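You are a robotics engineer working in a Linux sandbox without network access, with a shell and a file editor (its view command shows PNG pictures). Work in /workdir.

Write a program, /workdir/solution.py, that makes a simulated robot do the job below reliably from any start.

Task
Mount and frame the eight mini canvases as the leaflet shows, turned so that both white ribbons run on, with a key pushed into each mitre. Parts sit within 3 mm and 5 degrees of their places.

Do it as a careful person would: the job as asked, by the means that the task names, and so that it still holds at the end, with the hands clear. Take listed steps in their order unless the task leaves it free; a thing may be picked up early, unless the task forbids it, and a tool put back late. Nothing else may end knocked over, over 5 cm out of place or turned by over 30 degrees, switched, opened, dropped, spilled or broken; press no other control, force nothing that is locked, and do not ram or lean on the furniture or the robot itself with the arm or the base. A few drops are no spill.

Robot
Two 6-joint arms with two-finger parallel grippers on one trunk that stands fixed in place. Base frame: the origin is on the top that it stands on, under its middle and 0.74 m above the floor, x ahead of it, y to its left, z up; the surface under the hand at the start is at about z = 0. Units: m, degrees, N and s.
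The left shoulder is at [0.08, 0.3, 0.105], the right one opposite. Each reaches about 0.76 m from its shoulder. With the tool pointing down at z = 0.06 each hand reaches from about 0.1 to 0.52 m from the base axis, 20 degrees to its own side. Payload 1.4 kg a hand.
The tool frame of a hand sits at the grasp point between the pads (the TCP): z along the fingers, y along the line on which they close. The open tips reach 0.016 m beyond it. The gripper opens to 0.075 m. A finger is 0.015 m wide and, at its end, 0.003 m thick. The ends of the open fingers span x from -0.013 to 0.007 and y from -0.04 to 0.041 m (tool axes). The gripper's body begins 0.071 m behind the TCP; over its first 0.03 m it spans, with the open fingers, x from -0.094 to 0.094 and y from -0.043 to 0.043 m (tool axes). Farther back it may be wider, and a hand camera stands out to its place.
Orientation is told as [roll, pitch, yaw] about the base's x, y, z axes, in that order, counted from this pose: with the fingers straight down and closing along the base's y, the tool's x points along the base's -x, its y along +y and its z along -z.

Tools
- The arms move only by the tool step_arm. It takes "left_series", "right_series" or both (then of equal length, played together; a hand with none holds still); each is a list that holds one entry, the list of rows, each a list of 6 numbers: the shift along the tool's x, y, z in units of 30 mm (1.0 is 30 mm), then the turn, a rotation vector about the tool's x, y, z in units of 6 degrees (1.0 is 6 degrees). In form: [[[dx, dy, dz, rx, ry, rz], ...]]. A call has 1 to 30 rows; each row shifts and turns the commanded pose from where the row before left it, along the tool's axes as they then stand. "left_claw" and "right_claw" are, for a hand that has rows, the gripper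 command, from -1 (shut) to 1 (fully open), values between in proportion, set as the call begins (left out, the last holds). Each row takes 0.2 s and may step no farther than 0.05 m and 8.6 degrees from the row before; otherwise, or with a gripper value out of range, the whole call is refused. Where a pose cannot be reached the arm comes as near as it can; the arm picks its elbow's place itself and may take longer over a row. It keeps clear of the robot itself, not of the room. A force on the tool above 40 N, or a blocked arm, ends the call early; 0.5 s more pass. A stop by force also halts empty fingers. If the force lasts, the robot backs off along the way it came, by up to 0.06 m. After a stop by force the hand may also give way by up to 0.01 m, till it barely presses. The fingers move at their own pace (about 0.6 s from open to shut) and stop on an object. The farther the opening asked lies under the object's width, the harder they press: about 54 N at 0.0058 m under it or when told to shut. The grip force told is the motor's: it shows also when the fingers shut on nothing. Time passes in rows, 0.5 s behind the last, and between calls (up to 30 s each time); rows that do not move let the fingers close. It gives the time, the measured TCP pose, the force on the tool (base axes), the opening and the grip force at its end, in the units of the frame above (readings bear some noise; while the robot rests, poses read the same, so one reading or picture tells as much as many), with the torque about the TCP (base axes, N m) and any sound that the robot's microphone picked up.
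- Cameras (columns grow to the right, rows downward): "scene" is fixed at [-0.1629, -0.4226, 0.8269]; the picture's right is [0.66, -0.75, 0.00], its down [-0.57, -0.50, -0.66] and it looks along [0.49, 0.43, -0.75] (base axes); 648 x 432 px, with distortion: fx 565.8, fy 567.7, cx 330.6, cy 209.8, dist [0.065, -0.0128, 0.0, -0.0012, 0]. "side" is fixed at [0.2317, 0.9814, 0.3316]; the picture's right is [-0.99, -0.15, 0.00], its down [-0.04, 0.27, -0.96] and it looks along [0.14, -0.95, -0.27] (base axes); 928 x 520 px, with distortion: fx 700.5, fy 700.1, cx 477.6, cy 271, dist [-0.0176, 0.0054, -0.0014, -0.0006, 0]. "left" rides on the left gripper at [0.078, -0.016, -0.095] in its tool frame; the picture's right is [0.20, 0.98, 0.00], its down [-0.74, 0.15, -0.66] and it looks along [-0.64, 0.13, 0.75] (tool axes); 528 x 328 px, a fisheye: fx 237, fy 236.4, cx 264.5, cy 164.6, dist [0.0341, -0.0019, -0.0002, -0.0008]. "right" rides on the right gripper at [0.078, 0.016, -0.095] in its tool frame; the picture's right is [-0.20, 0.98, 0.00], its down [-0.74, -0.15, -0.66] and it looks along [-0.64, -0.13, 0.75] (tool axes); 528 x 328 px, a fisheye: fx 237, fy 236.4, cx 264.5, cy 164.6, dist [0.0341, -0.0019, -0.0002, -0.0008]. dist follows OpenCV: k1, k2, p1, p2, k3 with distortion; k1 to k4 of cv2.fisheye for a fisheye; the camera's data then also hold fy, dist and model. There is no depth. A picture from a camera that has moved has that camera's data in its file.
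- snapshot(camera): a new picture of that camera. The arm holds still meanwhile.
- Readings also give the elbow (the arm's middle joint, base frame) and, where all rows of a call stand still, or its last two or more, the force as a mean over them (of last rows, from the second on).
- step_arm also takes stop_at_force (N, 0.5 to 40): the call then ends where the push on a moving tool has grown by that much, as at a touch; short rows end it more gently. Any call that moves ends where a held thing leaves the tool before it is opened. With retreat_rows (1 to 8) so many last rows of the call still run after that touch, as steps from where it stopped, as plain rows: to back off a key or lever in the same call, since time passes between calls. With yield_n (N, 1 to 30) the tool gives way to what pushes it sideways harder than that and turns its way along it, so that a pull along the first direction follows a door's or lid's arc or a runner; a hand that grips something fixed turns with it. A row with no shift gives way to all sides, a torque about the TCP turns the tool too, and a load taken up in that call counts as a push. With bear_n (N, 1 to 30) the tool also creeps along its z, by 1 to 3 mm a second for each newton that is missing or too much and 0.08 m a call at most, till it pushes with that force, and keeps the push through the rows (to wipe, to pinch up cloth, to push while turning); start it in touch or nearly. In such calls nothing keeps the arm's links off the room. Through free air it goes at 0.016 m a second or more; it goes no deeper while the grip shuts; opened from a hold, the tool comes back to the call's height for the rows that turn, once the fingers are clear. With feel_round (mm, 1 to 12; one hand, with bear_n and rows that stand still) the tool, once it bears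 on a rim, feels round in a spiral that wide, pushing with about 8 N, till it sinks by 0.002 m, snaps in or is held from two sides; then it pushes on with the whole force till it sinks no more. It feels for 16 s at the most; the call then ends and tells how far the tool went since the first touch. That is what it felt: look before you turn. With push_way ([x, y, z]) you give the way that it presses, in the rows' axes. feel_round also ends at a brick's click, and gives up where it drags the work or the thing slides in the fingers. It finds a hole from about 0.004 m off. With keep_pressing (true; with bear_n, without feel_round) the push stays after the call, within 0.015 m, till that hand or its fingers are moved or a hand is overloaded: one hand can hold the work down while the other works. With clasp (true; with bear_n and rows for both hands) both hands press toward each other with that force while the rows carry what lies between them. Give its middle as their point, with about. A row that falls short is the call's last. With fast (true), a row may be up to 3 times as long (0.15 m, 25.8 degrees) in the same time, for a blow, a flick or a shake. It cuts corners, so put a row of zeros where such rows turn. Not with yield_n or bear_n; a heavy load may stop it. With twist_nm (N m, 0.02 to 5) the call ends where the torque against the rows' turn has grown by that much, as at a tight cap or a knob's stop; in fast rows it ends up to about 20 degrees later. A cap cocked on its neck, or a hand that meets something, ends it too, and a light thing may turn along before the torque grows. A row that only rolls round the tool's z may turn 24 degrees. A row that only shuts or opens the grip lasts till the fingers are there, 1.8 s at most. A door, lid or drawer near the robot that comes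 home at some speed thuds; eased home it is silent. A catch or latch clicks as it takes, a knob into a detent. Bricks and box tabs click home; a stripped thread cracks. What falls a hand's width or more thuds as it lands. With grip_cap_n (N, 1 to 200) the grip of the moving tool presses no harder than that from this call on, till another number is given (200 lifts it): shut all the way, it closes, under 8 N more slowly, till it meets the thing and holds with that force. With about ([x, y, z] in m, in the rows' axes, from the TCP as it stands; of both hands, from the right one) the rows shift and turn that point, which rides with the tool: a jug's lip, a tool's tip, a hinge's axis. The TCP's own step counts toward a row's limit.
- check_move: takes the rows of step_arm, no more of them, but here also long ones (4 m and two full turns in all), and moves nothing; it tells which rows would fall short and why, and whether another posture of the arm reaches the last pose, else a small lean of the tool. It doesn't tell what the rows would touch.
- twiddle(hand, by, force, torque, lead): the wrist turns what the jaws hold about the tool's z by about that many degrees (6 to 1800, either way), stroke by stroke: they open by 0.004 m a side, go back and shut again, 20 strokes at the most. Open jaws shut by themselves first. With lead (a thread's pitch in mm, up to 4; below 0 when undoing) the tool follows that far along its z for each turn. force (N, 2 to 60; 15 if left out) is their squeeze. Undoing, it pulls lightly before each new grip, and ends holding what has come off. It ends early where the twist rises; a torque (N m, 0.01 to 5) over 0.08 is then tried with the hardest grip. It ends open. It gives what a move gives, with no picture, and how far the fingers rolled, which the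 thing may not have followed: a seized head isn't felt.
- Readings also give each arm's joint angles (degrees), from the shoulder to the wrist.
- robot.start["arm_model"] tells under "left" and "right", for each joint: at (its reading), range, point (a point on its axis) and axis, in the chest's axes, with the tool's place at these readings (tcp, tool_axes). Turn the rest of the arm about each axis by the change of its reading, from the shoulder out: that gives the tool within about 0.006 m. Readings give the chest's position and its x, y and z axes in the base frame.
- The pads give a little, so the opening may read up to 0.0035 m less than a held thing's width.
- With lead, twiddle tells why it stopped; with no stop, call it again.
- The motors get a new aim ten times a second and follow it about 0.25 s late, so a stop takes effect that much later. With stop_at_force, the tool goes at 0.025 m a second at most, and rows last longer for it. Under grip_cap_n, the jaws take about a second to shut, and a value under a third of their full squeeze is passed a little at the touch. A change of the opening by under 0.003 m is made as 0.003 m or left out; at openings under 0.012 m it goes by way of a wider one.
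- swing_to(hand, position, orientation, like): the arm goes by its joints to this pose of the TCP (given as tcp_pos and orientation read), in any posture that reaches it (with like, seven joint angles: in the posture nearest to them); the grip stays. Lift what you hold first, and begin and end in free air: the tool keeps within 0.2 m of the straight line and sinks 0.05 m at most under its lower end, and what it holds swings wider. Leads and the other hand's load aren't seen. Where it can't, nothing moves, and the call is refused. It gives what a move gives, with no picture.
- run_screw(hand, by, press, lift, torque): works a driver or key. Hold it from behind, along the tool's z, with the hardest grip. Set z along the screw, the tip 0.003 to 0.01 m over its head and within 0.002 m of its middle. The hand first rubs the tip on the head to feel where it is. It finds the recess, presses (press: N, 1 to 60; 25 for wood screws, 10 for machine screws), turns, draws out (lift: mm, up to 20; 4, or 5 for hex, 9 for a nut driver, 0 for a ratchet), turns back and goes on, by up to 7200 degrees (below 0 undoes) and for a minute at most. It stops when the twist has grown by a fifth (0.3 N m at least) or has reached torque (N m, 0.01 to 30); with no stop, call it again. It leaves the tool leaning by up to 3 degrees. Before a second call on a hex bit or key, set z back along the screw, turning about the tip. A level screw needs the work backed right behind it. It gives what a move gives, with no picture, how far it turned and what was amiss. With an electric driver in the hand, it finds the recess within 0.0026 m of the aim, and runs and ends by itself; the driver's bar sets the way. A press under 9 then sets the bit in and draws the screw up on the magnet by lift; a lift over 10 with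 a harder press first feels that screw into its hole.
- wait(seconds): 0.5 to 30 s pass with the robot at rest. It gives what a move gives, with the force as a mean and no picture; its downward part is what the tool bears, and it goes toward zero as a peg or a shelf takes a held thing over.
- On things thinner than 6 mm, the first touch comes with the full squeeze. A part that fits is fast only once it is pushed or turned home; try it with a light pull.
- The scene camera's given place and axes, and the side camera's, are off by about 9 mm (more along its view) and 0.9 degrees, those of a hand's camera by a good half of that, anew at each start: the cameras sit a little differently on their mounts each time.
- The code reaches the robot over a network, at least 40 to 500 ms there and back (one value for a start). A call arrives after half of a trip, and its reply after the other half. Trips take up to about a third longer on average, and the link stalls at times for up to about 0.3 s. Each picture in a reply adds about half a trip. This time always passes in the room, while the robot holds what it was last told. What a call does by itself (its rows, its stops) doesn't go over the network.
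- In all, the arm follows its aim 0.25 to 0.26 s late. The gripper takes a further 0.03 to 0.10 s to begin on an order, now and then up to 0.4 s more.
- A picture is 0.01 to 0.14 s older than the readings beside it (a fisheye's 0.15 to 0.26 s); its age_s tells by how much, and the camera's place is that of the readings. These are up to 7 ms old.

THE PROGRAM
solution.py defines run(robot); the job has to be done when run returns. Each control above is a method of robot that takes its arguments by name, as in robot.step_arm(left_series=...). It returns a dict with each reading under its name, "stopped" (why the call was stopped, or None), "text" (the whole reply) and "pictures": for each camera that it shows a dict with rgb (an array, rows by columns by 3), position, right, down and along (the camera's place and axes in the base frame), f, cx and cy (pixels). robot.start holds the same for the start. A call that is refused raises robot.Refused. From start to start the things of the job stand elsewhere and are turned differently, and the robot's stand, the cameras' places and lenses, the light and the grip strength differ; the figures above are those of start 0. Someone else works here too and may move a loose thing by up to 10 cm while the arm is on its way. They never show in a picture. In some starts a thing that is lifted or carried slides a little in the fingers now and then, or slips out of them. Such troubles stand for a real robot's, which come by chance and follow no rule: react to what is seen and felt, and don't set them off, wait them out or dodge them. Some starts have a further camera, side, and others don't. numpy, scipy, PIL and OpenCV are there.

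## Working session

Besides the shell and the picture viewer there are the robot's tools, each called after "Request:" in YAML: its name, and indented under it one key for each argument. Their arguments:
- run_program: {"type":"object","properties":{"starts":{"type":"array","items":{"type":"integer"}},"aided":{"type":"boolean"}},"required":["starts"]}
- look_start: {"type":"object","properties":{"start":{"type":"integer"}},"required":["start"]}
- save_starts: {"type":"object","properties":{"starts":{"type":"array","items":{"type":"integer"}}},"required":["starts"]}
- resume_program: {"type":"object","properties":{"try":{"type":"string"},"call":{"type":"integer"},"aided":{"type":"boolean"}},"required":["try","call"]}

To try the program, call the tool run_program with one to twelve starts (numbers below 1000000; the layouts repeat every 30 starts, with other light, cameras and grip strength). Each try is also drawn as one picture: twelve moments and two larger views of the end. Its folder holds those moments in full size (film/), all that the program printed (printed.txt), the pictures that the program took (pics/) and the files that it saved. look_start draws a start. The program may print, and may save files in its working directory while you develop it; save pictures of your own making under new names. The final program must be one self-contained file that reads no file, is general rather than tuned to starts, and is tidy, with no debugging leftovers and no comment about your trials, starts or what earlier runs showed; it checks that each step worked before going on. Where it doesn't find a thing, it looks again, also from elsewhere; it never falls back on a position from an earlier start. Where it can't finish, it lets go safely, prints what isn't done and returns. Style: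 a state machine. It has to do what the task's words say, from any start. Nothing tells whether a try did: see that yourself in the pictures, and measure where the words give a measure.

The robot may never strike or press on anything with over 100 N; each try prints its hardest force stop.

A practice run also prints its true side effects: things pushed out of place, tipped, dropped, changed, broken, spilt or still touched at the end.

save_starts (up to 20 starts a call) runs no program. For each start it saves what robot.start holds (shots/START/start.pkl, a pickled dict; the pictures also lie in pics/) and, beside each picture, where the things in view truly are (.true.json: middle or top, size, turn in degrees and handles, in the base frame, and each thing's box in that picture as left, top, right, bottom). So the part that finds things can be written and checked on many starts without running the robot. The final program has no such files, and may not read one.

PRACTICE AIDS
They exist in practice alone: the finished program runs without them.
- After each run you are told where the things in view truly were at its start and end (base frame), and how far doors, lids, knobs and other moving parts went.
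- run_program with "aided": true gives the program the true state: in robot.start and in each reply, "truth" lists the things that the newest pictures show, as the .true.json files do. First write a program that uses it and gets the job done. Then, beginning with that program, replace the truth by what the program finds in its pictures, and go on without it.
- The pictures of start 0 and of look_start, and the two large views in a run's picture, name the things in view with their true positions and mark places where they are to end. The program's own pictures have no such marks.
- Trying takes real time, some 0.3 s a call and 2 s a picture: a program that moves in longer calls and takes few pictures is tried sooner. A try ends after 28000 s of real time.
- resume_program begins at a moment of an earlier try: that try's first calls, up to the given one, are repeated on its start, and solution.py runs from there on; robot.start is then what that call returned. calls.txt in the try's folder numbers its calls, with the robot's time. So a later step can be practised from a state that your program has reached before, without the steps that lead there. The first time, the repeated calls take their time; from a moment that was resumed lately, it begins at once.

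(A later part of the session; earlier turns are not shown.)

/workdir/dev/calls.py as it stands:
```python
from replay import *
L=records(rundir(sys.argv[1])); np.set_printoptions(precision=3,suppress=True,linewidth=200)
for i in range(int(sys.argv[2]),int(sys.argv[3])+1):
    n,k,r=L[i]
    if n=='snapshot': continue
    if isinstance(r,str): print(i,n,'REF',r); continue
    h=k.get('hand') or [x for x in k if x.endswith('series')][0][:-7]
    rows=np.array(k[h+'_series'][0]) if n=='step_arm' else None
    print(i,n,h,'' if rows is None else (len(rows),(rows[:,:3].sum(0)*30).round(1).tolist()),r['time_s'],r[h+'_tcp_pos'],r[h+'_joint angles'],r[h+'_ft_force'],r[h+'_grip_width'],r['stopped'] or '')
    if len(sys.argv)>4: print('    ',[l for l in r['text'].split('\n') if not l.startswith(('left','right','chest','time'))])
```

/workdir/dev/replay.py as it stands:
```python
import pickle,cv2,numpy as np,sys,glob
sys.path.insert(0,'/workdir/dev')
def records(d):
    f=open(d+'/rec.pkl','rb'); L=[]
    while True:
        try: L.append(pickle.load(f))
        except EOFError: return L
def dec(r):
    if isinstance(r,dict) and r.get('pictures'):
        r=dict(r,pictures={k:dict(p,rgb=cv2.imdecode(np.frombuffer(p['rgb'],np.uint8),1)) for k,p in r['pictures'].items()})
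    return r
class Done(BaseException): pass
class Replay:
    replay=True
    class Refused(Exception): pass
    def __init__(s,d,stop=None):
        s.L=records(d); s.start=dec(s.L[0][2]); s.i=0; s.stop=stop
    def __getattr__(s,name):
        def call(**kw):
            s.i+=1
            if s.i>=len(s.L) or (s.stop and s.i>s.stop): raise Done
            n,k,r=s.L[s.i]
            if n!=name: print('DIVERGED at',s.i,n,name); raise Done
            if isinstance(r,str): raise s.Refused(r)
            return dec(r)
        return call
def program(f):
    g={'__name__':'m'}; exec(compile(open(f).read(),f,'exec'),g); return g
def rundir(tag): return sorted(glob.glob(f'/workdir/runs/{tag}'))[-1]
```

Request:
run_program:
  starts: [292,293,294,295,296,297,298,299,300,301,302,303]

```text
start 292: the program ran to its end; ended at 1001 s after 504 calls; force stops 0; side effects: none; picture: runs/042_start292/film.png
truly, at the start (base frame, m): long frame bar middle [0.463, -0.119, 0.01], turned -91.0 degrees; long frame bar middle [0.514, -0.101, 0.01], turned 90.0 degrees; short frame bar middle [0.204, 0.083, 0.01], turned 176.0 degrees; short frame bar middle [0.27, -0.427, 0.01], turned -64.0 degrees; bow-tie key middle [0.57, 0.144, 0.009], turned -71.0 degrees; bow-tie key middle [0.351, -0.327, 0.009], turned 9.0 degrees; bow-tie key middle [0.498, 0.11, 0.009], turned 92.0 degrees; bow-tie key middle [0.435, -0.364, 0.009], turned 70.0 degrees; purple mini canvas middle [0.144, -0.368, 0.008], turned 4.0 degrees; blue mini canvas middle [0.384, 0.119, 0.008], turned -110.0 degrees; teal mini canvas middle [0.585, -0.453, 0.008], turned -141.0 degrees; green mini canvas middle [0.152, 0.166, 0.008], turned 26.0 degrees; pink mini canvas middle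 [0.524, 0.214, 0.008], turned 15.0 degrees; red mini canvas middle [0.493, -0.36, 0.008], turned -9.0 degrees; orange mini canvas middle [0.245, 0.166, 0.008], turned -134.0 degrees; yellow mini canvas middle [0.415, -0.463, 0.008], turned 128.0 degrees
truly, at the end (base frame, m): long frame bar middle [0.402, -0.125, 0.024], turned -90.0 degrees; long frame bar middle [0.237, -0.125, 0.024], turned 90.0 degrees; short frame bar middle [0.32, -0.272, 0.024], turned -180.0 degrees; short frame bar middle [0.32, 0.023, 0.024], turned 0.0 degrees; bow-tie key middle [0.399, -0.269, 0.033], turned -135.0 degrees; bow-tie key middle [0.24, -0.27, 0.033], turned -45.0 degrees; bow-tie key middle [0.399, 0.019, 0.033], turned -45.0 degrees; bow-tie key middle [0.24, 0.019, 0.033], turned 45.0 degrees; purple mini canvas middle [0.352, -0.028, 0.03], turned -90.0 degrees; blue mini canvas middle [0.352, -0.092, 0.03], turned -90.0 degrees; teal mini canvas middle [0.353, -0.158, 0.03], turned -90.0 degrees; green mini canvas middle [0.352, -0.223, 0.03], turned -90.0 degrees; pink mini canvas middle [0.288, -0.027, 0.03], turned -90.0 degrees; red mini canvas middle [0.287, -0.093, 0.03], turned -90.0 degrees; orange mini canvas middle [0.287, -0.158, 0.03], turned -90.0 degrees; yellow mini canvas middle [0.287, -0.223, 0.03], turned -90.0 degrees
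All canvases, bars and keys are in place.

start 293: the program ran to its end; ended at 896 s after 507 calls; force stops 0; side effects: none; picture: runs/042_start293/film.png
truly, at the start (base frame, m): long frame bar middle [0.425, 0.15, 0.01], turned -90.0 degrees; long frame bar middle [0.467, 0.125, 0.01], turned 90.0 degrees; short frame bar middle [0.259, 0.339, 0.01], turned 2.0 degrees; short frame bar middle [0.293, -0.1, 0.01], turned -178.0 degrees; bow-tie key middle [0.478, 0.388, 0.009], turned -107.0 degrees; bow-tie key middle [0.437, -0.12, 0.009], turned -162.0 degrees; bow-tie key middle [0.413, 0.536, 0.009], turned 137.0 degrees; bow-tie key middle [0.112, -0.019, 0.009], turned -63.0 degrees; purple mini canvas middle [0.289, -0.17, 0.008], turned 136.0 degrees; blue mini canvas middle [0.262, 0.408, 0.008], turned -144.0 degrees; teal mini canvas middle [0.537, -0.169, 0.008], turned -133.0 degrees; green mini canvas middle [0.143, 0.414, 0.008], turned 1.0 degrees; pink mini canvas middle [0.378, 0.413, 0.008], turned -135.0 degrees; red mini canvas middle [0.316, -0.282, 0.008], turned -95.0 degrees; orange mini canvas middle [-0.003, 0.199, 0.008], turned -3.0 degrees; yellow mini canvas middle [0.176, -0.234, 0.008], turned 109.0 degrees
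truly, at the end (base frame, m): long frame bar middle [0.352, 0.125, 0.024], turned -90.0 degrees; long frame bar middle [0.187, 0.125, 0.024], turned 90.0 degrees; short frame bar middle [0.269, 0.272, 0.024], turned 0.0 degrees; short frame bar middle [0.27, -0.023, 0.024], turned -180.0 degrees; bow-tie key middle [0.19, 0.27, 0.033], turned 45.0 degrees; bow-tie key middle [0.19, -0.019, 0.033], turned -45.0 degrees; bow-tie key middle [0.349, -0.02, 0.033], turned 45.0 degrees; bow-tie key middle [0.349, 0.269, 0.033], turned -45.0 degrees; purple mini canvas middle [0.303, 0.222, 0.03], turned -90.0 degrees; blue mini canvas middle [0.302, 0.157, 0.03], turned -90.0 degrees; teal mini canvas middle [0.302, 0.092, 0.03], turned -90.0 degrees; green mini canvas middle [0.303, 0.027, 0.03], turned -90.0 degrees; pink mini canvas middle [0.237, 0.222, 0.03], turned -90.0 degrees; red mini canvas middle [0.237, 0.157, 0.03], turned -90.0 degrees; orange mini canvas middle [0.237, 0.093, 0.03], turned -90.0 degrees; yellow mini canvas middle [0.238, 0.027, 0.03], turned -90.0 degrees
All canvases, bars and keys are in place.

start 294: the program ran to its end; ended at 916 s after 512 calls; force stops 0; side effects: none; picture: runs/042_start294/film.png
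truly, at the start (base frame, m): long frame bar middle [0.472, 0.193, 0.01], turned -89.0 degrees; long frame bar middle [0.517, 0.175, 0.01], turned 90.0 degrees; short frame bar middle [0.316, 0.384, 0.01], turned 4.0 degrees; short frame bar middle [0.325, -0.064, 0.01], turned 177.0 degrees; bow-tie key middle [0.484, 0.393, 0.009], turned -165.0 degrees; bow-tie key middle [0.047, 0.126, 0.009], turned 102.0 degrees; bow-tie key middle [0.518, 0.44, 0.009], turned -64.0 degrees; bow-tie key middle [0.478, -0.033, 0.009], turned -51.0 degrees; purple mini canvas middle [0.298, -0.149, 0.008], turned 101.0 degrees; blue mini canvas middle [0.457, 0.461, 0.008], turned 153.0 degrees; teal mini canvas middle [0.476, -0.189, 0.008], turned 151.0 degrees; green mini canvas middle [0.144, 0.419, 0.008], turned -5.0 degrees; pink mini canvas middle [0.689, 0.476, 0.008], turned -151.0 degrees; red mini canvas middle [0.48, -0.095, 0.008], turned 157.0 degrees; orange mini canvas middle [0.367, 0.471, 0.008], turned -26.0 degrees; yellow mini canvas middle [0.171, -0.102, 0.008], turned -45.0 degrees
truly, at the end (base frame, m): long frame bar middle [0.237, 0.175, 0.024], turned 90.0 degrees; long frame bar middle [0.402, 0.175, 0.024], turned -90.0 degrees; short frame bar middle [0.32, 0.323, 0.024], turned 0.0 degrees; short frame bar middle [0.32, 0.027, 0.024], turned -180.0 degrees; bow-tie key middle [0.534, 0.393, 0.007], turned -60.0 degrees; bow-tie key middle [0.241, 0.03, 0.033], turned 135.0 degrees; bow-tie key middle [0.399, 0.03, 0.033], turned -135.0 degrees; bow-tie key middle [0.24, 0.32, 0.033], turned 45.0 degrees; purple mini canvas middle [0.353, 0.273, 0.03], turned -90.0 degrees; blue mini canvas middle [0.352, 0.207, 0.03], turned -90.0 degrees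; teal mini canvas middle [0.352, 0.143, 0.03], turned -90.0 degrees; green mini canvas middle [0.353, 0.077, 0.03], turned -90.0 degrees; pink mini canvas middle [0.288, 0.272, 0.03], turned -90.0 degrees; red mini canvas middle [0.288, 0.208, 0.03], turned -90.0 degrees; orange mini canvas middle [0.288, 0.143, 0.03], turned -90.0 degrees; yellow mini canvas middle [0.287, 0.078, 0.03], turned -90.0 degrees
The step 'lift' was cut short: Interrupted('stopped in row 7 (left hand): the held thing left the tool; the commanded pose is now the measured one')
All canvases, bars and keys are in place.

start 295: the program ran to its end; ended at 828 s after 516 calls; force stops 0; side effects: none; picture: runs/042_start295/film.png
truly, at the start (base frame, m): long frame bar middle [0.471, 0.191, 0.01], turned -88.0 degrees; long frame bar middle [0.517, 0.175, 0.01], turned 90.0 degrees; short frame bar middle [0.362, 0.393, 0.01], turned -7.0 degrees; short frame bar middle [0.319, -0.044, 0.01], turned -180.0 degrees; bow-tie key middle [0.463, 0.582, 0.009], turned -82.0 degrees; bow-tie key middle [0.478, -0.035, 0.009], turned 106.0 degrees; bow-tie key middle [0.501, 0.542, 0.009], turned 57.0 degrees; bow-tie key middle [0.555, -0.148, 0.009], turned 122.0 degrees; purple mini canvas middle [0.146, -0.197, 0.008], turned -80.0 degrees; blue mini canvas middle [0.444, 0.47, 0.008], turned -63.0 degrees; teal mini canvas middle [0.27, -0.105, 0.008], turned -2.0 degrees; green mini canvas middle [0.144, 0.242, 0.008], turned -11.0 degrees; pink mini canvas middle [0.263, 0.48, 0.008], turned -89.0 degrees; red mini canvas middle [0.106, -0.007, 0.008], turned -57.0 degrees; orange mini canvas middle [0.577, 0.449, 0.008], turned 78.0 degrees; yellow mini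 canvas middle [0.278, -0.222, 0.008], turned -29.0 degrees
truly, at the end (base frame, m): long frame bar middle [0.237, 0.175, 0.024], turned 90.0 degrees; long frame bar middle [0.402, 0.175, 0.024], turned -90.0 degrees; short frame bar middle [0.32, 0.322, 0.024], turned -1.0 degrees; short frame bar middle [0.319, 0.027, 0.024], turned -180.0 degrees; bow-tie key middle [0.399, 0.03, 0.033], turned -135.0 degrees; bow-tie key middle [0.24, 0.03, 0.033], turned 136.0 degrees; bow-tie key middle [0.24, 0.32, 0.033], turned -134.0 degrees; bow-tie key middle [0.399, 0.319, 0.033], turned -45.0 degrees; purple mini canvas middle [0.352, 0.272, 0.03], turned -90.0 degrees; blue mini canvas middle [0.352, 0.207, 0.03], turned -90.0 degrees; teal mini canvas middle [0.352, 0.142, 0.03], turned -90.0 degrees; green mini canvas middle [0.352, 0.077, 0.03], turned -90.0 degrees; pink mini canvas middle [0.287, 0.272, 0.03], turned -90.0 degrees; red mini canvas middle [0.287, 0.208, 0.03], turned -90.0 degrees; orange mini canvas middle [0.288, 0.143, 0.03], turned -90.0 degrees; yellow mini canvas middle [0.287, 0.077, 0.03], turned -90.0 degrees
All canvases, bars and keys are in place.

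start 296: the program ran to its end; ended at 941 s after 559 calls; force stops 0; side effects: none; picture: runs/042_start296/film.png
truly, at the start (base frame, m): long frame bar middle [0.472, -0.123, 0.01], turned -91.0 degrees; long frame bar middle [0.517, -0.125, 0.01], turned 90.0 degrees; short frame bar middle [0.146, 0.12, 0.01], turned 16.0 degrees; short frame bar middle [0.306, -0.347, 0.01], turned 167.0 degrees; bow-tie key middle [0.467, 0.212, 0.009], turned -37.0 degrees; bow-tie key middle [0.162, -0.227, 0.009], turned -42.0 degrees; bow-tie key middle [0.506, 0.118, 0.009], turned -99.0 degrees; bow-tie key middle [0.386, -0.427, 0.009], turned -11.0 degrees; purple mini canvas middle [0.147, -0.481, 0.008], turned 7.0 degrees; blue mini canvas middle [0.423, 0.146, 0.008], turned 107.0 degrees; teal mini canvas middle [0.435, -0.553, 0.008], turned 150.0 degrees; green mini canvas middle [0.534, 0.227, 0.008], turned 8.0 degrees; pink mini canvas middle [0.341, 0.109, 0.008], turned 84.0 degrees; red mini canvas middle [0.45, -0.38, 0.008], turned 171.0 degrees; orange mini canvas middle [0.09, -0.051, 0.008], turned -22.0 degrees; yellow mini canvas middle [0.127, -0.167, 0.008], turned 18.0 degrees
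truly, at the end (base frame, m): long frame bar middle [0.402, -0.125, 0.024], turned -90.0 degrees; long frame bar middle [0.237, -0.125, 0.024], turned 90.0 degrees; short frame bar middle [0.32, 0.023, 0.024], turned 0.0 degrees; short frame bar middle [0.32, -0.272, 0.024], turned -180.0 degrees; bow-tie key middle [0.24, 0.02, 0.033], turned -135.0 degrees; bow-tie key middle [0.399, -0.269, 0.033], turned 45.0 degrees; bow-tie key middle [0.399, 0.021, 0.033], turned -45.0 degrees; bow-tie key middle [0.24, -0.269, 0.033], turned -46.0 degrees; purple mini canvas middle [0.352, -0.028, 0.03], turned -90.0 degrees; blue mini canvas middle [0.352, -0.093, 0.03], turned -90.0 degrees; teal mini canvas middle [0.352, -0.157, 0.03], turned -90.0 degrees; green mini canvas middle [0.352, -0.223, 0.03], turned -90.0 degrees; pink mini canvas middle [0.287, -0.027, 0.03], turned -90.0 degrees; red mini canvas middle [0.287, -0.092, 0.03], turned -90.0 degrees; orange mini canvas middle [0.288, -0.157, 0.03], turned -90.0 degrees; yellow mini canvas middle [0.287, -0.223, 0.03], turned -90.0 degrees
The step 'set_down' was cut short: Interrupted('the arm fell short or lost its load')
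The step 'set_down' was cut short: Interrupted('the arm fell short or lost its load')
The step 'set_down' was cut short: Interrupted('the arm fell short or lost its load')
The step 'set_down' was cut short: Interrupted('the arm fell short or lost its load')
The step 'set_down' was cut short: Interrupted('the arm fell short or lost its load')
The step 'set_down' was cut short: Interrupted('the arm fell short or lost its load')
All canvases, bars and keys are in place.

start 297: the program ran to its end; ended at 842 s after 555 calls; force stops 0; side effects: none; picture: runs/042_start297/film.png
truly, at the start (base frame, m): long frame bar middle [0.462, 0.038, 0.01], turned -92.0 degrees; long frame bar middle [0.518, -0.029, 0.01], turned 89.0 degrees; short frame bar middle [0.333, 0.251, 0.01], turned -5.0 degrees; short frame bar middle [0.352, -0.225, 0.01], turned 178.0 degrees; bow-tie key middle [0.465, 0.342, 0.009], turned 27.0 degrees; bow-tie key middle [0.499, 0.262, 0.009], turned 134.0 degrees; bow-tie key middle [0.46, -0.322, 0.009], turned 152.0 degrees; purple mini canvas middle [0.307, -0.299, 0.008], turned 119.0 degrees; blue mini canvas middle [0.147, 0.234, 0.008], turned -36.0 degrees; teal mini canvas middle [0.39, -0.305, 0.008], turned -80.0 degrees; green mini canvas middle [0.173, 0.321, 0.008], turned -110.0 degrees; pink mini canvas middle [0.605, 0.319, 0.008], turned -8.0 degrees; red mini canvas middle [0.199, -0.353, 0.008], turned 73.0 degrees; orange mini canvas middle [0.334, 0.326, 0.008], turned -98.0 degrees; yellow mini canvas middle [0.121, -0.115, 0.008], turned 28.0 degrees; knurled nut middle [0.405, 0.398, 0.02], turned -90.0 degrees
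truly, at the end (base frame, m): long frame bar middle [0.402, 0.025, 0.024], turned -90.0 degrees; long frame bar middle [0.237, 0.025, 0.024], turned 90.0 degrees; short frame bar middle [0.32, 0.173, 0.024], turned 0.0 degrees; short frame bar middle [0.32, -0.123, 0.024], turned 180.0 degrees; bow-tie key middle [0.24, 0.17, 0.033], turned -134.0 degrees; bow-tie key middle [0.399, -0.12, 0.033], turned -135.0 degrees; bow-tie key middle [0.4, 0.169, 0.033], turned 135.0 degrees; bow-tie key middle [0.24, -0.12, 0.033], turned -45.0 degrees; purple mini canvas middle [0.352, 0.123, 0.03], turned -90.0 degrees; blue mini canvas middle [0.352, 0.058, 0.03], turned -90.0 degrees; teal mini canvas middle [0.352, -0.007, 0.03], turned -90.0 degrees; green mini canvas middle [0.352, -0.073, 0.03], turned -90.0 degrees; pink mini canvas middle [0.287, 0.123, 0.03], turned -90.0 degrees; red mini canvas middle [0.288, 0.057, 0.03], turned -90.0 degrees; orange mini canvas middle [0.288, -0.008, 0.03], turned -90.0 degrees; yellow mini canvas middle [0.287, -0.073, 0.03], turned -90.0 degrees
All canvases, bars and keys are in place.

start 298: the program ran to its end; ended at 960 s after 522 calls; force stops 0; side effects: none; picture: runs/042_start298/film.png
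truly, at the start (base frame, m): long frame bar middle [0.461, -0.035, 0.01], turned -92.0 degrees; long frame bar middle [0.52, 0.013, 0.01], turned 90.0 degrees; short frame bar middle [0.31, 0.193, 0.01], turned 1.0 degrees; short frame bar middle [0.314, -0.242, 0.01], turned -177.0 degrees; bow-tie key middle [0.083, 0.026, 0.009], turned -132.0 degrees; bow-tie key middle [0.586, -0.316, 0.009], turned -23.0 degrees; bow-tie key middle [0.546, 0.331, 0.009], turned -125.0 degrees; bow-tie key middle [0.506, -0.365, 0.009], turned 4.0 degrees; purple mini canvas middle [0.208, -0.389, 0.008], turned -81.0 degrees; blue mini canvas middle [0.436, 0.279, 0.008], turned -175.0 degrees; teal mini canvas middle [0.269, -0.315, 0.008], turned 170.0 degrees; green mini canvas middle [0.157, 0.221, 0.008], turned 39.0 degrees; pink mini canvas middle [0.624, 0.313, 0.008], turned -170.0 degrees; red mini canvas middle [0.467, -0.261, 0.008], turned -85.0 degrees; orange mini canvas middle [0.236, 0.268, 0.008], turned 83.0 degrees; yellow mini canvas middle [0.421, -0.415, 0.008], turned -36.0 degrees
truly, at the end (base frame, m): long frame bar middle [0.402, -0.025, 0.024], turned -90.0 degrees; long frame bar middle [0.237, -0.025, 0.024], turned 90.0 degrees; short frame bar middle [0.32, 0.123, 0.024], turned 0.0 degrees; short frame bar middle [0.32, -0.172, 0.024], turned 180.0 degrees; bow-tie key middle [0.4, 0.12, 0.033], turned 135.0 degrees; bow-tie key middle [0.399, -0.17, 0.033], turned -135.0 degrees; bow-tie key middle [0.24, 0.119, 0.033], turned -135.0 degrees; bow-tie key middle [0.24, -0.169, 0.033], turned -45.0 degrees; purple mini canvas middle [0.353, 0.073, 0.03], turned -90.0 degrees; blue mini canvas middle [0.353, 0.007, 0.03], turned -90.0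 degrees; teal mini canvas middle [0.352, -0.058, 0.03], turned -90.0 degrees; green mini canvas middle [0.352, -0.123, 0.03], turned -90.0 degrees; pink mini canvas middle [0.287, 0.073, 0.03], turned -90.0 degrees; red mini canvas middle [0.288, 0.008, 0.03], turned -90.0 degrees; orange mini canvas middle [0.287, -0.057, 0.03], turned -90.0 degrees; yellow mini canvas middle [0.287, -0.123, 0.03], turned -90.0 degrees
All canvases, bars and keys are in place.

start 299: the program ran to its end; ended at 868 s after 501 calls; force stops 0; side effects: none; picture: runs/042_start299/film.png
truly, at the start (base frame, m): long frame bar middle [0.459, -0.395, 0.01], turned -89.0 degrees; long frame bar middle [0.509, -0.345, 0.01], turned 90.0 degrees; short frame bar middle [0.151, -0.216, 0.01], turned -83.0 degrees; short frame bar middle [0.107, -0.559, 0.01], turned -58.0 degrees; bow-tie key middle [0.457, -0.066, 0.009], turned 150.0 degrees; bow-tie key middle [0.563, -0.656, 0.009], turned 52.0 degrees; bow-tie key middle [0.598, -0.064, 0.009], turned -98.0 degrees; bow-tie key middle [0.205, -0.668, 0.009], turned -57.0 degrees; purple mini canvas middle [0.647, -0.652, 0.008], turned 85.0 degrees; blue mini canvas middle [0.472, -0.131, 0.008], turned 15.0 degrees; teal mini canvas middle [0.373, -0.541, 0.008], turned -119.0 degrees; green mini canvas middle [0.111, -0.065, 0.008], turned -73.0 degrees; pink mini canvas middle [0.486, 0.022, 0.008], turned 0.0 degrees; red mini canvas middle [0.282, -0.624, 0.008], turned 38.0 degrees; orange mini canvas middle [0.393, -0.035, 0.008], turned 108.0 degrees; yellow mini canvas middle [0.407, -0.665, 0.008], turned -45.0 degrees
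truly, at the end (base frame, m): long frame bar middle [0.237, -0.325, 0.024], turned 90.0 degrees; long frame bar middle [0.403, -0.325, 0.024], turned -90.0 degrees; short frame bar middle [0.32, -0.473, 0.024], turned 180.0 degrees; short frame bar middle [0.32, -0.177, 0.024], turned 0.0 degrees; bow-tie key middle [0.399, -0.18, 0.033], turned 135.0 degrees; bow-tie key middle [0.24, -0.181, 0.033], turned 44.0 degrees; bow-tie key middle [0.4, -0.469, 0.033], turned -136.0 degrees; bow-tie key middle [0.241, -0.469, 0.033], turned 135.0 degrees; purple mini canvas middle [0.353, -0.227, 0.03], turned -90.0 degrees; blue mini canvas middle [0.352, -0.293, 0.03], turned -90.0 degrees; teal mini canvas middle [0.352, -0.358, 0.03], turned -90.0 degrees; green mini canvas middle [0.352, -0.422, 0.03], turned -90.0 degrees; pink mini canvas middle [0.288, -0.227, 0.03], turned -90.0 degrees; red mini canvas middle [0.288, -0.293, 0.03], turned -90.0 degrees; orange mini canvas middle [0.288, -0.358, 0.03], turned -90.0 degrees; yellow mini canvas middle [0.288, -0.423, 0.03], turned -89.0 degrees
All canvases, bars and keys are in place.

start 300: the program ran to its end; ended at 935 s after 560 calls; force stops 0; side effects: none; picture: runs/042_start300/film.png
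truly, at the start (base frame, m): long frame bar middle [0.466, 0.063, 0.01], turned -87.0 degrees; long frame bar middle [0.517, 0.075, 0.01], turned 90.0 degrees; short frame bar middle [0.299, 0.274, 0.01], turned 179.0 degrees; short frame bar middle [0.347, -0.147, 0.01], turned 11.0 degrees; bow-tie key middle [0.135, 0.239, 0.009], turned 74.0 degrees; bow-tie key middle [0.315, -0.219, 0.009], turned 162.0 degrees; bow-tie key middle [0.341, 0.359, 0.009], turned -68.0 degrees; bow-tie key middle [0.389, -0.239, 0.009], turned -100.0 degrees; purple mini canvas middle [0.103, -0.103, 0.008], turned -1.0 degrees; blue mini canvas middle [0.509, 0.438, 0.008], turned 137.0 degrees; teal mini canvas middle [0.501, -0.318, 0.008], turned 8.0 degrees; green mini canvas middle [0.106, 0.154, 0.008], turned -177.0 degrees; pink mini canvas middle [0.418, 0.377, 0.008], turned 86.0 degrees; red mini canvas middle [0.14, -0.215, 0.008], turned -164.0 degrees; orange mini canvas middle [0.262, 0.376, 0.008], turned 166.0 degrees; yellow mini canvas middle [0.153, 0.035, 0.008], turned 5.0 degrees
truly, at the end (base frame, m): long frame bar middle [0.402, 0.075, 0.024], turned -90.0 degrees; long frame bar middle [0.237, 0.075, 0.024], turned 90.0 degrees; short frame bar middle [0.32, -0.073, 0.024], turned 180.0 degrees; short frame bar middle [0.32, 0.223, 0.024], turned 0.0 degrees; bow-tie key middle [0.4, 0.219, 0.033], turned -46.0 degrees; bow-tie key middle [0.24, -0.07, 0.033], turned 135.0 degrees; bow-tie key middle [0.24, 0.219, 0.033], turned -135.0 degrees; bow-tie key middle [0.399, -0.07, 0.033], turned 45.0 degrees; purple mini canvas middle [0.352, 0.173, 0.03], turned -90.0 degrees; blue mini canvas middle [0.353, 0.108, 0.03], turned -90.0 degrees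; teal mini canvas middle [0.352, 0.043, 0.03], turned -90.0 degrees; green mini canvas middle [0.353, -0.023, 0.03], turned -90.0 degrees; pink mini canvas middle [0.288, 0.173, 0.03], turned -90.0 degrees; red mini canvas middle [0.287, 0.108, 0.03], turned -90.0 degrees; orange mini canvas middle [0.288, 0.042, 0.03], turned -90.0 degrees; yellow mini canvas middle [0.287, -0.023, 0.03], turned -90.0 degrees
All canvases, bars and keys are in place.

start 301: the program ran to its end; ended at 806 s after 560 calls; force stops 0; side effects: none; picture: runs/042_start301/film.png
truly, at the start (base frame, m): long frame bar middle [0.469, -0.117, 0.01], turned -90.0 degrees; long frame bar middle [0.517, -0.125, 0.01], turned 90.0 degrees; short frame bar middle [0.232, 0.097, 0.01], turned -7.0 degrees; short frame bar middle [0.277, -0.358, 0.01], turned -166.0 degrees; bow-tie key middle [0.25, 0.187, 0.009], turned 162.0 degrees; bow-tie key middle [0.108, -0.409, 0.009], turned 6.0 degrees; bow-tie key middle [0.395, 0.109, 0.009], turned 82.0 degrees; bow-tie key middle [0.483, -0.445, 0.009], turned 106.0 degrees; purple mini canvas middle [0.449, -0.527, 0.008], turned -59.0 degrees; blue mini canvas middle [0.45, 0.103, 0.008], turned 13.0 degrees; teal mini canvas middle [0.624, -0.472, 0.008], turned -136.0 degrees; green mini canvas middle [0.316, 0.183, 0.008], turned -88.0 degrees; pink mini canvas middle [0.547, 0.18, 0.008], turned 20.0 degrees; red mini canvas middle [0.465, -0.389, 0.008], turned -175.0 degrees; orange mini canvas middle [0.144, 0.173, 0.008], turned -100.0 degrees; yellow mini canvas middle [0.29, -0.492, 0.008], turned 124.0 degrees
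truly, at the end (base frame, m): long frame bar middle [0.237, -0.125, 0.024], turned 90.0 degrees; long frame bar middle [0.402, -0.125, 0.024], turned -90.0 degrees; short frame bar middle [0.32, 0.023, 0.024], turned 0.0 degrees; short frame bar middle [0.32, -0.273, 0.024], turned 180.0 degrees; bow-tie key middle [0.241, 0.02, 0.033], turned -135.0 degrees; bow-tie key middle [0.24, -0.27, 0.033], turned 135.0 degrees; bow-tie key middle [0.4, 0.019, 0.033], turned -45.0 degrees; bow-tie key middle [0.399, -0.269, 0.033], turned 45.0 degrees; purple mini canvas middle [0.352, -0.027, 0.03], turned -90.0 degrees; blue mini canvas middle [0.352, -0.092, 0.03], turned -90.0 degrees; teal mini canvas middle [0.353, -0.157, 0.03], turned -90.0 degrees; green mini canvas middle [0.353, -0.223, 0.03], turned -90.0 degrees; pink mini canvas middle [0.287, -0.027, 0.03], turned -90.0 degrees; red mini canvas middle [0.287, -0.093, 0.03], turned -90.0 degrees; orange mini canvas middle [0.287, -0.158, 0.03], turned -90.0 degrees; yellow mini canvas middle [0.287, -0.223, 0.03], turned -90.0 degrees
All canvases, bars and keys are in place.

start 302: the program ran to its end; ended at 934 s after 573 calls; force stops 0; side effects: none; picture: runs/042_start302/film.png
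truly, at the start (base frame, m): long frame bar middle [0.465, -0.125, 0.01], turned -90.0 degrees; long frame bar middle [0.517, -0.125, 0.01], turned 90.0 degrees; short frame bar middle [0.307, 0.079, 0.01], turned 1.0 degrees; short frame bar middle [0.444, -0.416, 0.01], turned -2.0 degrees; bow-tie key middle [0.288, 0.132, 0.009], turned -141.0 degrees; bow-tie key middle [0.315, -0.349, 0.009], turned -116.0 degrees; bow-tie key middle [0.34, 0.14, 0.009], turned -55.0 degrees; bow-tie key middle [0.464, -0.327, 0.009], turned -167.0 degrees; purple mini canvas middle [0.159, -0.337, 0.008], turned 36.0 degrees; blue mini canvas middle [0.416, 0.153, 0.008], turned 167.0 degrees; teal mini canvas middle [0.481, -0.509, 0.008], turned -58.0 degrees; green mini canvas middle [0.117, 0.132, 0.008], turned 12.0 degrees; pink mini canvas middle [0.63, 0.162, 0.008], turned -52.0 degrees; red mini canvas middle [0.228, -0.49, 0.008], turned -6.0 degrees; orange mini canvas middle [0.508, 0.235, 0.008], turned 139.0 degrees; yellow mini canvas middle [0.157, -0.214, 0.008], turned 24.0 degrees
truly, at the end (base frame, m): long frame bar middle [0.237, -0.125, 0.024], turned 90.0 degrees; long frame bar middle [0.402, -0.125, 0.024], turned -90.0 degrees; short frame bar middle [0.32, 0.023, 0.024], turned 0.0 degrees; short frame bar middle [0.32, -0.273, 0.024], turned 180.0 degrees; bow-tie key middle [0.24, 0.02, 0.033], turned -135.0 degrees; bow-tie key middle [0.24, -0.269, 0.033], turned -45.0 degrees; bow-tie key middle [0.399, 0.02, 0.033], turned 135.0 degrees; bow-tie key middle [0.399, -0.27, 0.033], turned 45.0 degrees; purple mini canvas middle [0.352, -0.028, 0.03], turned -90.0 degrees; blue mini canvas middle [0.352, -0.093, 0.03], turned -90.0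 degrees; teal mini canvas middle [0.352, -0.157, 0.03], turned -90.0 degrees; green mini canvas middle [0.352, -0.222, 0.03], turned -90.0 degrees; pink mini canvas middle [0.287, -0.028, 0.03], turned -90.0 degrees; red mini canvas middle [0.288, -0.092, 0.03], turned -90.0 degrees; orange mini canvas middle [0.287, -0.157, 0.03], turned -90.0 degrees; yellow mini canvas middle [0.287, -0.222, 0.03], turned -90.0 degrees
All canvases, bars and keys are in place.

start 303: the program ran to its end; ended at 917 s after 562 calls; force stops 0; side effects: none; picture: runs/042_start303/film.png
truly, at the start (base frame, m): long frame bar middle [0.465, 0.175, 0.01], turned -90.0 degrees; long frame bar middle [0.509, 0.161, 0.01], turned 90.0 degrees; short frame bar middle [0.341, 0.38, 0.01], turned -3.0 degrees; short frame bar middle [0.154, 0.185, 0.01], turned -95.0 degrees; bow-tie key middle [0.576, 0.416, 0.009], turned -74.0 degrees; bow-tie key middle [0.415, -0.129, 0.009], turned -9.0 degrees; bow-tie key middle [0.527, 0.445, 0.009], turned -17.0 degrees; bow-tie key middle [0.454, -0.199, 0.009], turned 96.0 degrees; purple mini canvas middle [0.345, -0.076, 0.008], turned 117.0 degrees; blue mini canvas middle [0.653, 0.403, 0.008], turned -133.0 degrees; teal mini canvas middle [0.488, -0.084, 0.008], turned 173.0 degrees; green mini canvas middle [0.131, 0.441, 0.008], turned -59.0 degrees; pink mini canvas middle [0.366, 0.453, 0.008], turned 114.0 degrees; red mini canvas middle [0.114, 0.021, 0.008], turned -106.0 degrees; orange mini canvas middle [0.263, 0.451, 0.008], turned -111.0 degrees; yellow mini canvas middle [0.34, -0.186, 0.008], turned 168.0 degrees
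truly, at the end (base frame, m): long frame bar middle [0.237, 0.175, 0.024], turned 90.0 degrees; long frame bar middle [0.403, 0.175, 0.024], turned -90.0 degrees; short frame bar middle [0.32, 0.028, 0.024], turned -180.0 degrees; short frame bar middle [0.321, 0.323, 0.024], turned -1.0 degrees; bow-tie key middle [0.4, 0.319, 0.033], turned -46.0 degrees; bow-tie key middle [0.24, 0.03, 0.033], turned -45.0 degrees; bow-tie key middle [0.399, 0.03, 0.033], turned -135.0 degrees; bow-tie key middle [0.24, 0.32, 0.033], turned 45.0 degrees; purple mini canvas middle [0.353, 0.272, 0.03], turned -90.0 degrees; blue mini canvas middle [0.353, 0.208, 0.03], turned -90.0 degrees; teal mini canvas middle [0.353, 0.143, 0.03], turned -90.0 degrees; green mini canvas middle [0.352, 0.078, 0.03], turned -90.0 degrees; pink mini canvas middle [0.287, 0.273, 0.03], turned -90.0 degrees; red mini canvas middle [0.288, 0.208, 0.03], turned -90.0 degrees; orange mini canvas middle [0.287, 0.143, 0.03], turned -90.0 degrees; yellow mini canvas middle [0.288, 0.077, 0.03], turned -90.0 degrees
All canvases, bars and keys are in place.
```

```bash
cd /workdir; grep -E "!!|LOST|ALARM|examine ->|descend -> search|grip -> choose|withdraw ->|drag" runs/042_*/out.txt | cut -c9-190
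```

```text
_start293/out.txt:[326 607s]    LOST short bar False
_start294/out.txt:[455 811s] !! lift Interrupted stopped in row 7 (left hand): the held thing left the tool; the commanded pose is now the measured one
_start294/out.txt:[457 813s]    LOST key True
_start295/out.txt:[311 534s] descend -> search [ -8.54   2.05 -52.41  -0.39  -0.38  -0.09] 
_start296/out.txt:[207 395s] !! set_down Interrupted the arm fell short or lost its load
_start296/out.txt:[214 406s] !! set_down Interrupted the arm fell short or lost its load
_start296/out.txt:[221 417s] !! set_down Interrupted the arm fell short or lost its load
_start296/out.txt:[228 429s] !! set_down Interrupted the arm fell short or lost its load
_start296/out.txt:[235 439s] !! set_down Interrupted the arm fell short or lost its load
_start296/out.txt:[242 450s] !! set_down Interrupted the arm fell short or lost its load
_start296/out.txt:[250 467s]    LOST green canvas True
_start297/out.txt:[106 184s]    LOST red canvas False
_start297/out.txt:[120 207s] descend -> search [-28.90   2.57 -47.26  -0.37  -0.48   0.11] 
_start299/out.txt:[56 158s]    LOST red canvas False
_start299/out.txt:[57 161s] descend -> search [-46.39 -62.50 -48.81  -0.56   0.14   4.38] 
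_start300/out.txt:[118 229s]    LOST orange canvas False
_start300/out.txt:[339 611s] descend -> search [-19.10   0.35 -47.48   0.18   0.06   0.14] 
_start301/out.txt:[403 613s] withdraw -> aim  
_start301/out.txt:[440 656s] withdraw -> aim  
_start301/out.txt:[543 784s] withdraw -> aim  
_start302/out.txt:[556 902s] withdraw -> aim  
_start303/out.txt:[448 755s] withdraw -> aim  
_start303/out.txt:[477 788s] descend -> search [-15.65   0.22 -44.94   0.15   0.16  -0.02] 
```

```bash
cd /workdir; cp /tmp/final_039.py solution.py; sed -n '/^\[44[0-9]/,$p' runs/042_start294/out.txt | cut -c1-330; echo; awk -F'[[ ]' '$2>=195 && $2<=275' runs/042_start296/out.txt | cut -c1-200; cd dev;  export OMP_NUM_THREADS=1 OPENBLAS_NUM_THREADS=1; (python snap.py 042_start294 &  python snap.py 042_start296; wait); python calls.py 042_start296 205 208 x | cut -c1-600
```

```text
[441 790s] aim -> ease_in [ 0.08 -0.56  4.70  0.37 -0.09 -0.03] m0 n1 [-1.7  0.6 -0.3] 
[441 790s] ease_in -> press [ 0.08 -0.56  4.70  0.37 -0.09 -0.03] m0 n0 [-1.7  0.6 -0.3] 
[443 792s]    push [ 0.  0. -3.] [ 0.13 -0.19  0.25  0.48 -0.08 -0.08] [-0.2  1.3  4.9]
[443 792s] press -> release [ 0.13 -0.19  0.25  0.48 -0.08 -0.08] m0 n0 [-0.2  1.3  4.9] 
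[446 796s] release -> choose [ 0.18 -0.18  0.26  0.41  0.01 -0.10] m0 n0 [ 0.2  0.3 -2.5] 
[446 796s] choose -> approach key (0.491 0.378 0.000 y-165 t0) left cost 0.87 pitch 10 STAGE (0.254 0.404 0.003 y-163 t0) sb0 
[449 802s] approach -> descend [  1.23  -0.89 -50.03  -0.04  -0.18  -0.06] 
[451 804s] descend -> grip [-1.19 -1.29 -0.34  0.03  0.08  0.14] 
[453 808s] grip -> lift 0.011 
[455 811s] !! lift Interrupted stopped in row 7 (left hand): the held thing left the tool; the commanded pose is now the measured one
[457 813s]    LOST key True
[458 815s] recover -> search  
[460 819s] search -> search missing key 
[462 823s]    found key (0.406 0.306 0.024 y-45 t0) fallen roll 0
[462 823s] search -> search missing  
[462 823s] choose -> approach key (0.406 0.306 0.024 y-45 t0) left cost 1.93 pitch 10 STAGE (0.239 0.468 0.003 y23 t0) sb1 
[465 834s] approach -> choose [ -1.68  -1.46 -50.38  -0.83  -0.47   1.55] 
[465 834s] choose -> approach key (0.482 -0.048 0.000 y-52 t0) right cost 0.99 pitch 20 STAGE (0.126 -0.011 0.003 y-19 t0) sb0 
[469 845s] approach -> descend [  0.09  -4.49 -49.41   0.46  -0.01   0.75] 
[471 848s] descend -> grip [ 0.09 -0.42  1.19 -0.22  0.10 -0.24] 
[472 850s] grip -> lift 0.0227 
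[474 852s] lift -> bring  
[476 857s] bring -> set_down key (0.126 -0.013 0.044 y-19 t0) right cost 0.81 pitch 20 STAGE (0.126 -0.011 0.003 y-19 t0) sb0 
[480 864s] set_down -> choose  
[480 864s] choose -> approach key (0.128 -0.012 0.000 y-18 t0) left cost 0.01 pitch 0 seat (0.247 0.306 0.028 y45 t0) sb0 
[484 874s] approach -> descend [ -1.57  -0.52 -48.25   0.01   0.06  -0.43] 
[486 877s] descend -> grip [ 1.16 -1.55 -0.35  0.04  0.24  0.17] 
[487 879s] grip -> lift 0.0229 
[489 882s] lift -> bring  
[491 886s] bring -> aim key (0.249 0.306 0.070 y45 t0) left cost 0.00 pitch 0 seat (0.247 0.306 0.028 y45 t0) sb0 
[504 901s] aim -> ease_in [-1.10  1.00  5.48 -0.21  1.33  0.16] m0 n4 [-0.7 -0.1  0.7] 
[504 901s] ease_in -> press [-1.10  1.00  5.48 -0.21  1.33  0.16] m0 n0 [-0.7 -0.1  0.7] 
[506 904s]    push [ 0.  0. -3.] [-0.72  1.02  0.80 -0.13  0.47  0.40] [1.3 0.3 6.1]
[506 904s] press -> release [-0.72  1.02  0.80 -0.13  0.47  0.40] m0 n0 [1.3 0.3 6.1] 
[509 908s] release -> choose [-0.64  0.92  0.74 -0.14  0.39  0.49] m0 n0 [-0.8 -0.2 -2.5] 
[509 908s] choose -> inspect  
[511 911s] inspect -> None pu0.7/0.5 bl0.6/0.2 te0.5/0.2 gr0.5/0.2 pi0.4/0.6 re0.6/0.2 or0.4/0.5 ye0.5/0.2 lo0.3/0.9 lo0.1/0.3 sh0.3/0.1 sh0.3/0.4 ke1.0/0.6 ke0.5/0.6 ke1.2/1.2 ke1.3/0.7 

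[200 379s] descend -> grip [ 1.99  1.07  2.69 -0.20  0.19  0.17] 
[201 380s] grip -> lift 0.0492 
[203 383s] lift -> bring  
[205 392s] bring -> set_down green canvas (0.097 -0.143 0.041 y-53 t0) left cost 0.83 pitch 19 STAGE (0.095 -0.142 0.003 y-53 t0) sb0 
[207 395s] !! set_down Interrupted the arm fell short or lost its load
[210 399s] recover -> bring  
[212 403s] bring -> set_down green canvas (0.096 -0.141 0.043 y-53 t0) left cost 0.84 pitch 19 STAGE (0.095 -0.142 0.003 y-53 t0) sb1 
[214 406s] !! set_down Interrupted the arm fell short or lost its load
[217 410s] recover -> bring  
[219 414s] bring -> set_down green canvas (0.096 -0.143 0.045 y-53 t0) left cost 0.90 pitch 19 STAGE (0.095 -0.142 0.003 y-53 t0) sb2 
[221 417s] !! set_down Interrupted the arm fell short or lost its load
[224 421s] recover -> bring  
[226 426s] bring -> set_down green canvas (0.095 -0.140 0.043 y-53 t0) left cost 0.98 pitch 19 STAGE (0.095 -0.142 0.003 y-53 t0) sb3 
[228 429s] !! set_down Interrupted the arm fell short or lost its load
[231 433s] recover -> bring  
[233 436s] bring -> set_down green canvas (0.095 -0.139 0.042 y-53 t0) left cost 0.85 pitch 19 STAGE (0.095 -0.142 0.003 y-53 t0) sb4 
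[235 439s] !! set_down Interrupted the arm fell short or lost its load
[238 443s] recover -> bring  
[240 447s] bring -> set_down green canvas (0.095 -0.141 0.041 y-53 t0) left cost 0.84 pitch 19 STAGE (0.095 -0.142 0.003 y-53 t0) sb5 
[242 450s] !! set_down Interrupted the arm fell short or lost its load
[245 454s] recover -> bring  
[247 460s] bring -> set_down green canvas (0.135 -0.113 0.045 y2 t0) left cost 1.23 pitch 19 STAGE (0.136 -0.112 0.003 y2 t0) sb6 
[250 467s]    LOST green canvas True
[251 467s]    found green canvas (0.135 -0.115 -0.000 y1 t0) fallen roll 0
[251 467s] set_down -> choose  
[251 467s] choose -> approach green canvas (0.135 -0.115 -0.000 y1 t0) right cost 0.29 pitch 10 seat (0.354 -0.222 0.022 y-90 t0) sb6 
[255 478s] approach -> descend [  0.46  -1.36 -50.81  -0.05  -0.15   0.74] 
[259 483s] descend -> grip [-0.38  1.26 -0.84 -0.08  0.04 -0.34] 
[260 485s] grip -> lift 0.0492 
[262 488s] lift -> bring  
[264 492s] bring -> aim green canvas (0.355 -0.222 0.061 y-90 t0) right cost 0.02 pitch 10 seat (0.354 -0.222 0.022 y-90 t0) sb6 
[271 500s] aim -> ease_in [ 0.09 -0.46  3.58 -0.75 -0.11  0.08] m0 n1 [-2.7 -0.6  1. ] 
[271 500s] ease_in -> press [ 0.09 -0.46  3.58 -0.75 -0.11  0.08] m0 n0 [-2.7 -0.6  1. ] 
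[273 502s]    push [ 0.  0. -3.] [ 0.06 -0.40 -0.01  0.03  0.04  0.07] [5.4 1.  2.9]
[273 502s] press -> release [ 0.06 -0.40 -0.01  0.03  0.04  0.07] m0 n0 [5.4 1.  2.9] 
042_start296 214
042_start294 202
206 step_arm left (8, [17.8, -2.1, 41.4]) 393.8 [0.0865, -0.1432, 0.0389] [87.4, 32.1, 0.0, 82.6, 48.0, 99.9, 30.7] [-0.4, 0.7, 1.9] 0.0492 
     []
207 swing_to left  394.7 [0.0875, -0.1436, 0.0389] [87.4, 32.1, 0.0, 82.6, 47.9, 100.0, 30.6] [-0.1, -0.6, -0.2] 0.0492 
     []
208 swing_to left  395.6 [0.0877, -0.1436, 0.0389] [87.3, 32.1, 0.0, 82.6, 47.9, 100.0, 30.6] [0.8, -0.2, 0.5] 0.0492 
     []
```

```bash
cd /workdir/dev; export OMP_NUM_THREADS=1 OPENBLAS_NUM_THREADS=1; cat shots.py | head -20; python - <<'E'
from replay import *
L=records(rundir('042_start296')); print(L[206][2]['text'][:900])
E
python shots.py 042_start294 2 1.5 0,0,528,328 460 462 465 511
```

```text
"""shots.py rundir ncols scale x0,y0,x1,y1 call..."""
from replay import *
from vis import *
L=records(rundir(sys.argv[1])); crop=[int(v) for v in sys.argv[4].split(',')]; ims=[]
for c in map(int,sys.argv[5:]):
    while L[c][0]!='snapshot': c+=1
    p=list(dec(L[c][2])['pictures'].values())[0]
    ims.append(draw(p['rgb'],[],float(sys.argv[3]),crop,text=str(c)))
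tile(ims,int(sys.argv[2]),'/workdir/v/a.png')
time_s: 393.8
left_tcp_pos: [0.0865, -0.1432, 0.0389]
left_orientation: [-0.7, -19.9, -55.1]
left_ft_force: [-0.4, 0.7, 1.9]
left_moment: [0.05, 0.09, -0.04]
left_grip_width: 0.0492
left_gripper_force: 53.5
left_joint angles: [87.4, 32.1, 0.0, 82.6, 48.0, 99.9, 30.7]
left_elbow: [0.0671, 0.14, 0.329]
left hand out of reach, approached as far as the arm can: row 5 (row 5: the arm would meet the robot's body; short by 0.005 m and 0.0 degrees)
right_tcp_pos: [0.279, -0.3017, 0.2644]
right_orientation: [-0.1, -40.4, 0.2]
right_ft_force: [1.1, 0.6, -1.5]
right_moment: [0.06, -0.07, -0.01]
right_grip_width: 0.0561
right_gripper_force: 0.2
right_joint angles: [-0.6, -29.9, 0.0, 99.4, 70.1, 89.6, -0.6]
right_elbow: [-0.0519, -0.299, 0.3341]
left joints allow a turn about the tool's z of: [0.0, -80.0]
chest position: [0.0, 0.0, 0.1051]
chest axes: [[1.0, 0.0, 0.0], [0.0, 1.0, 0.0], [0.0, 0.0, 1.0
```

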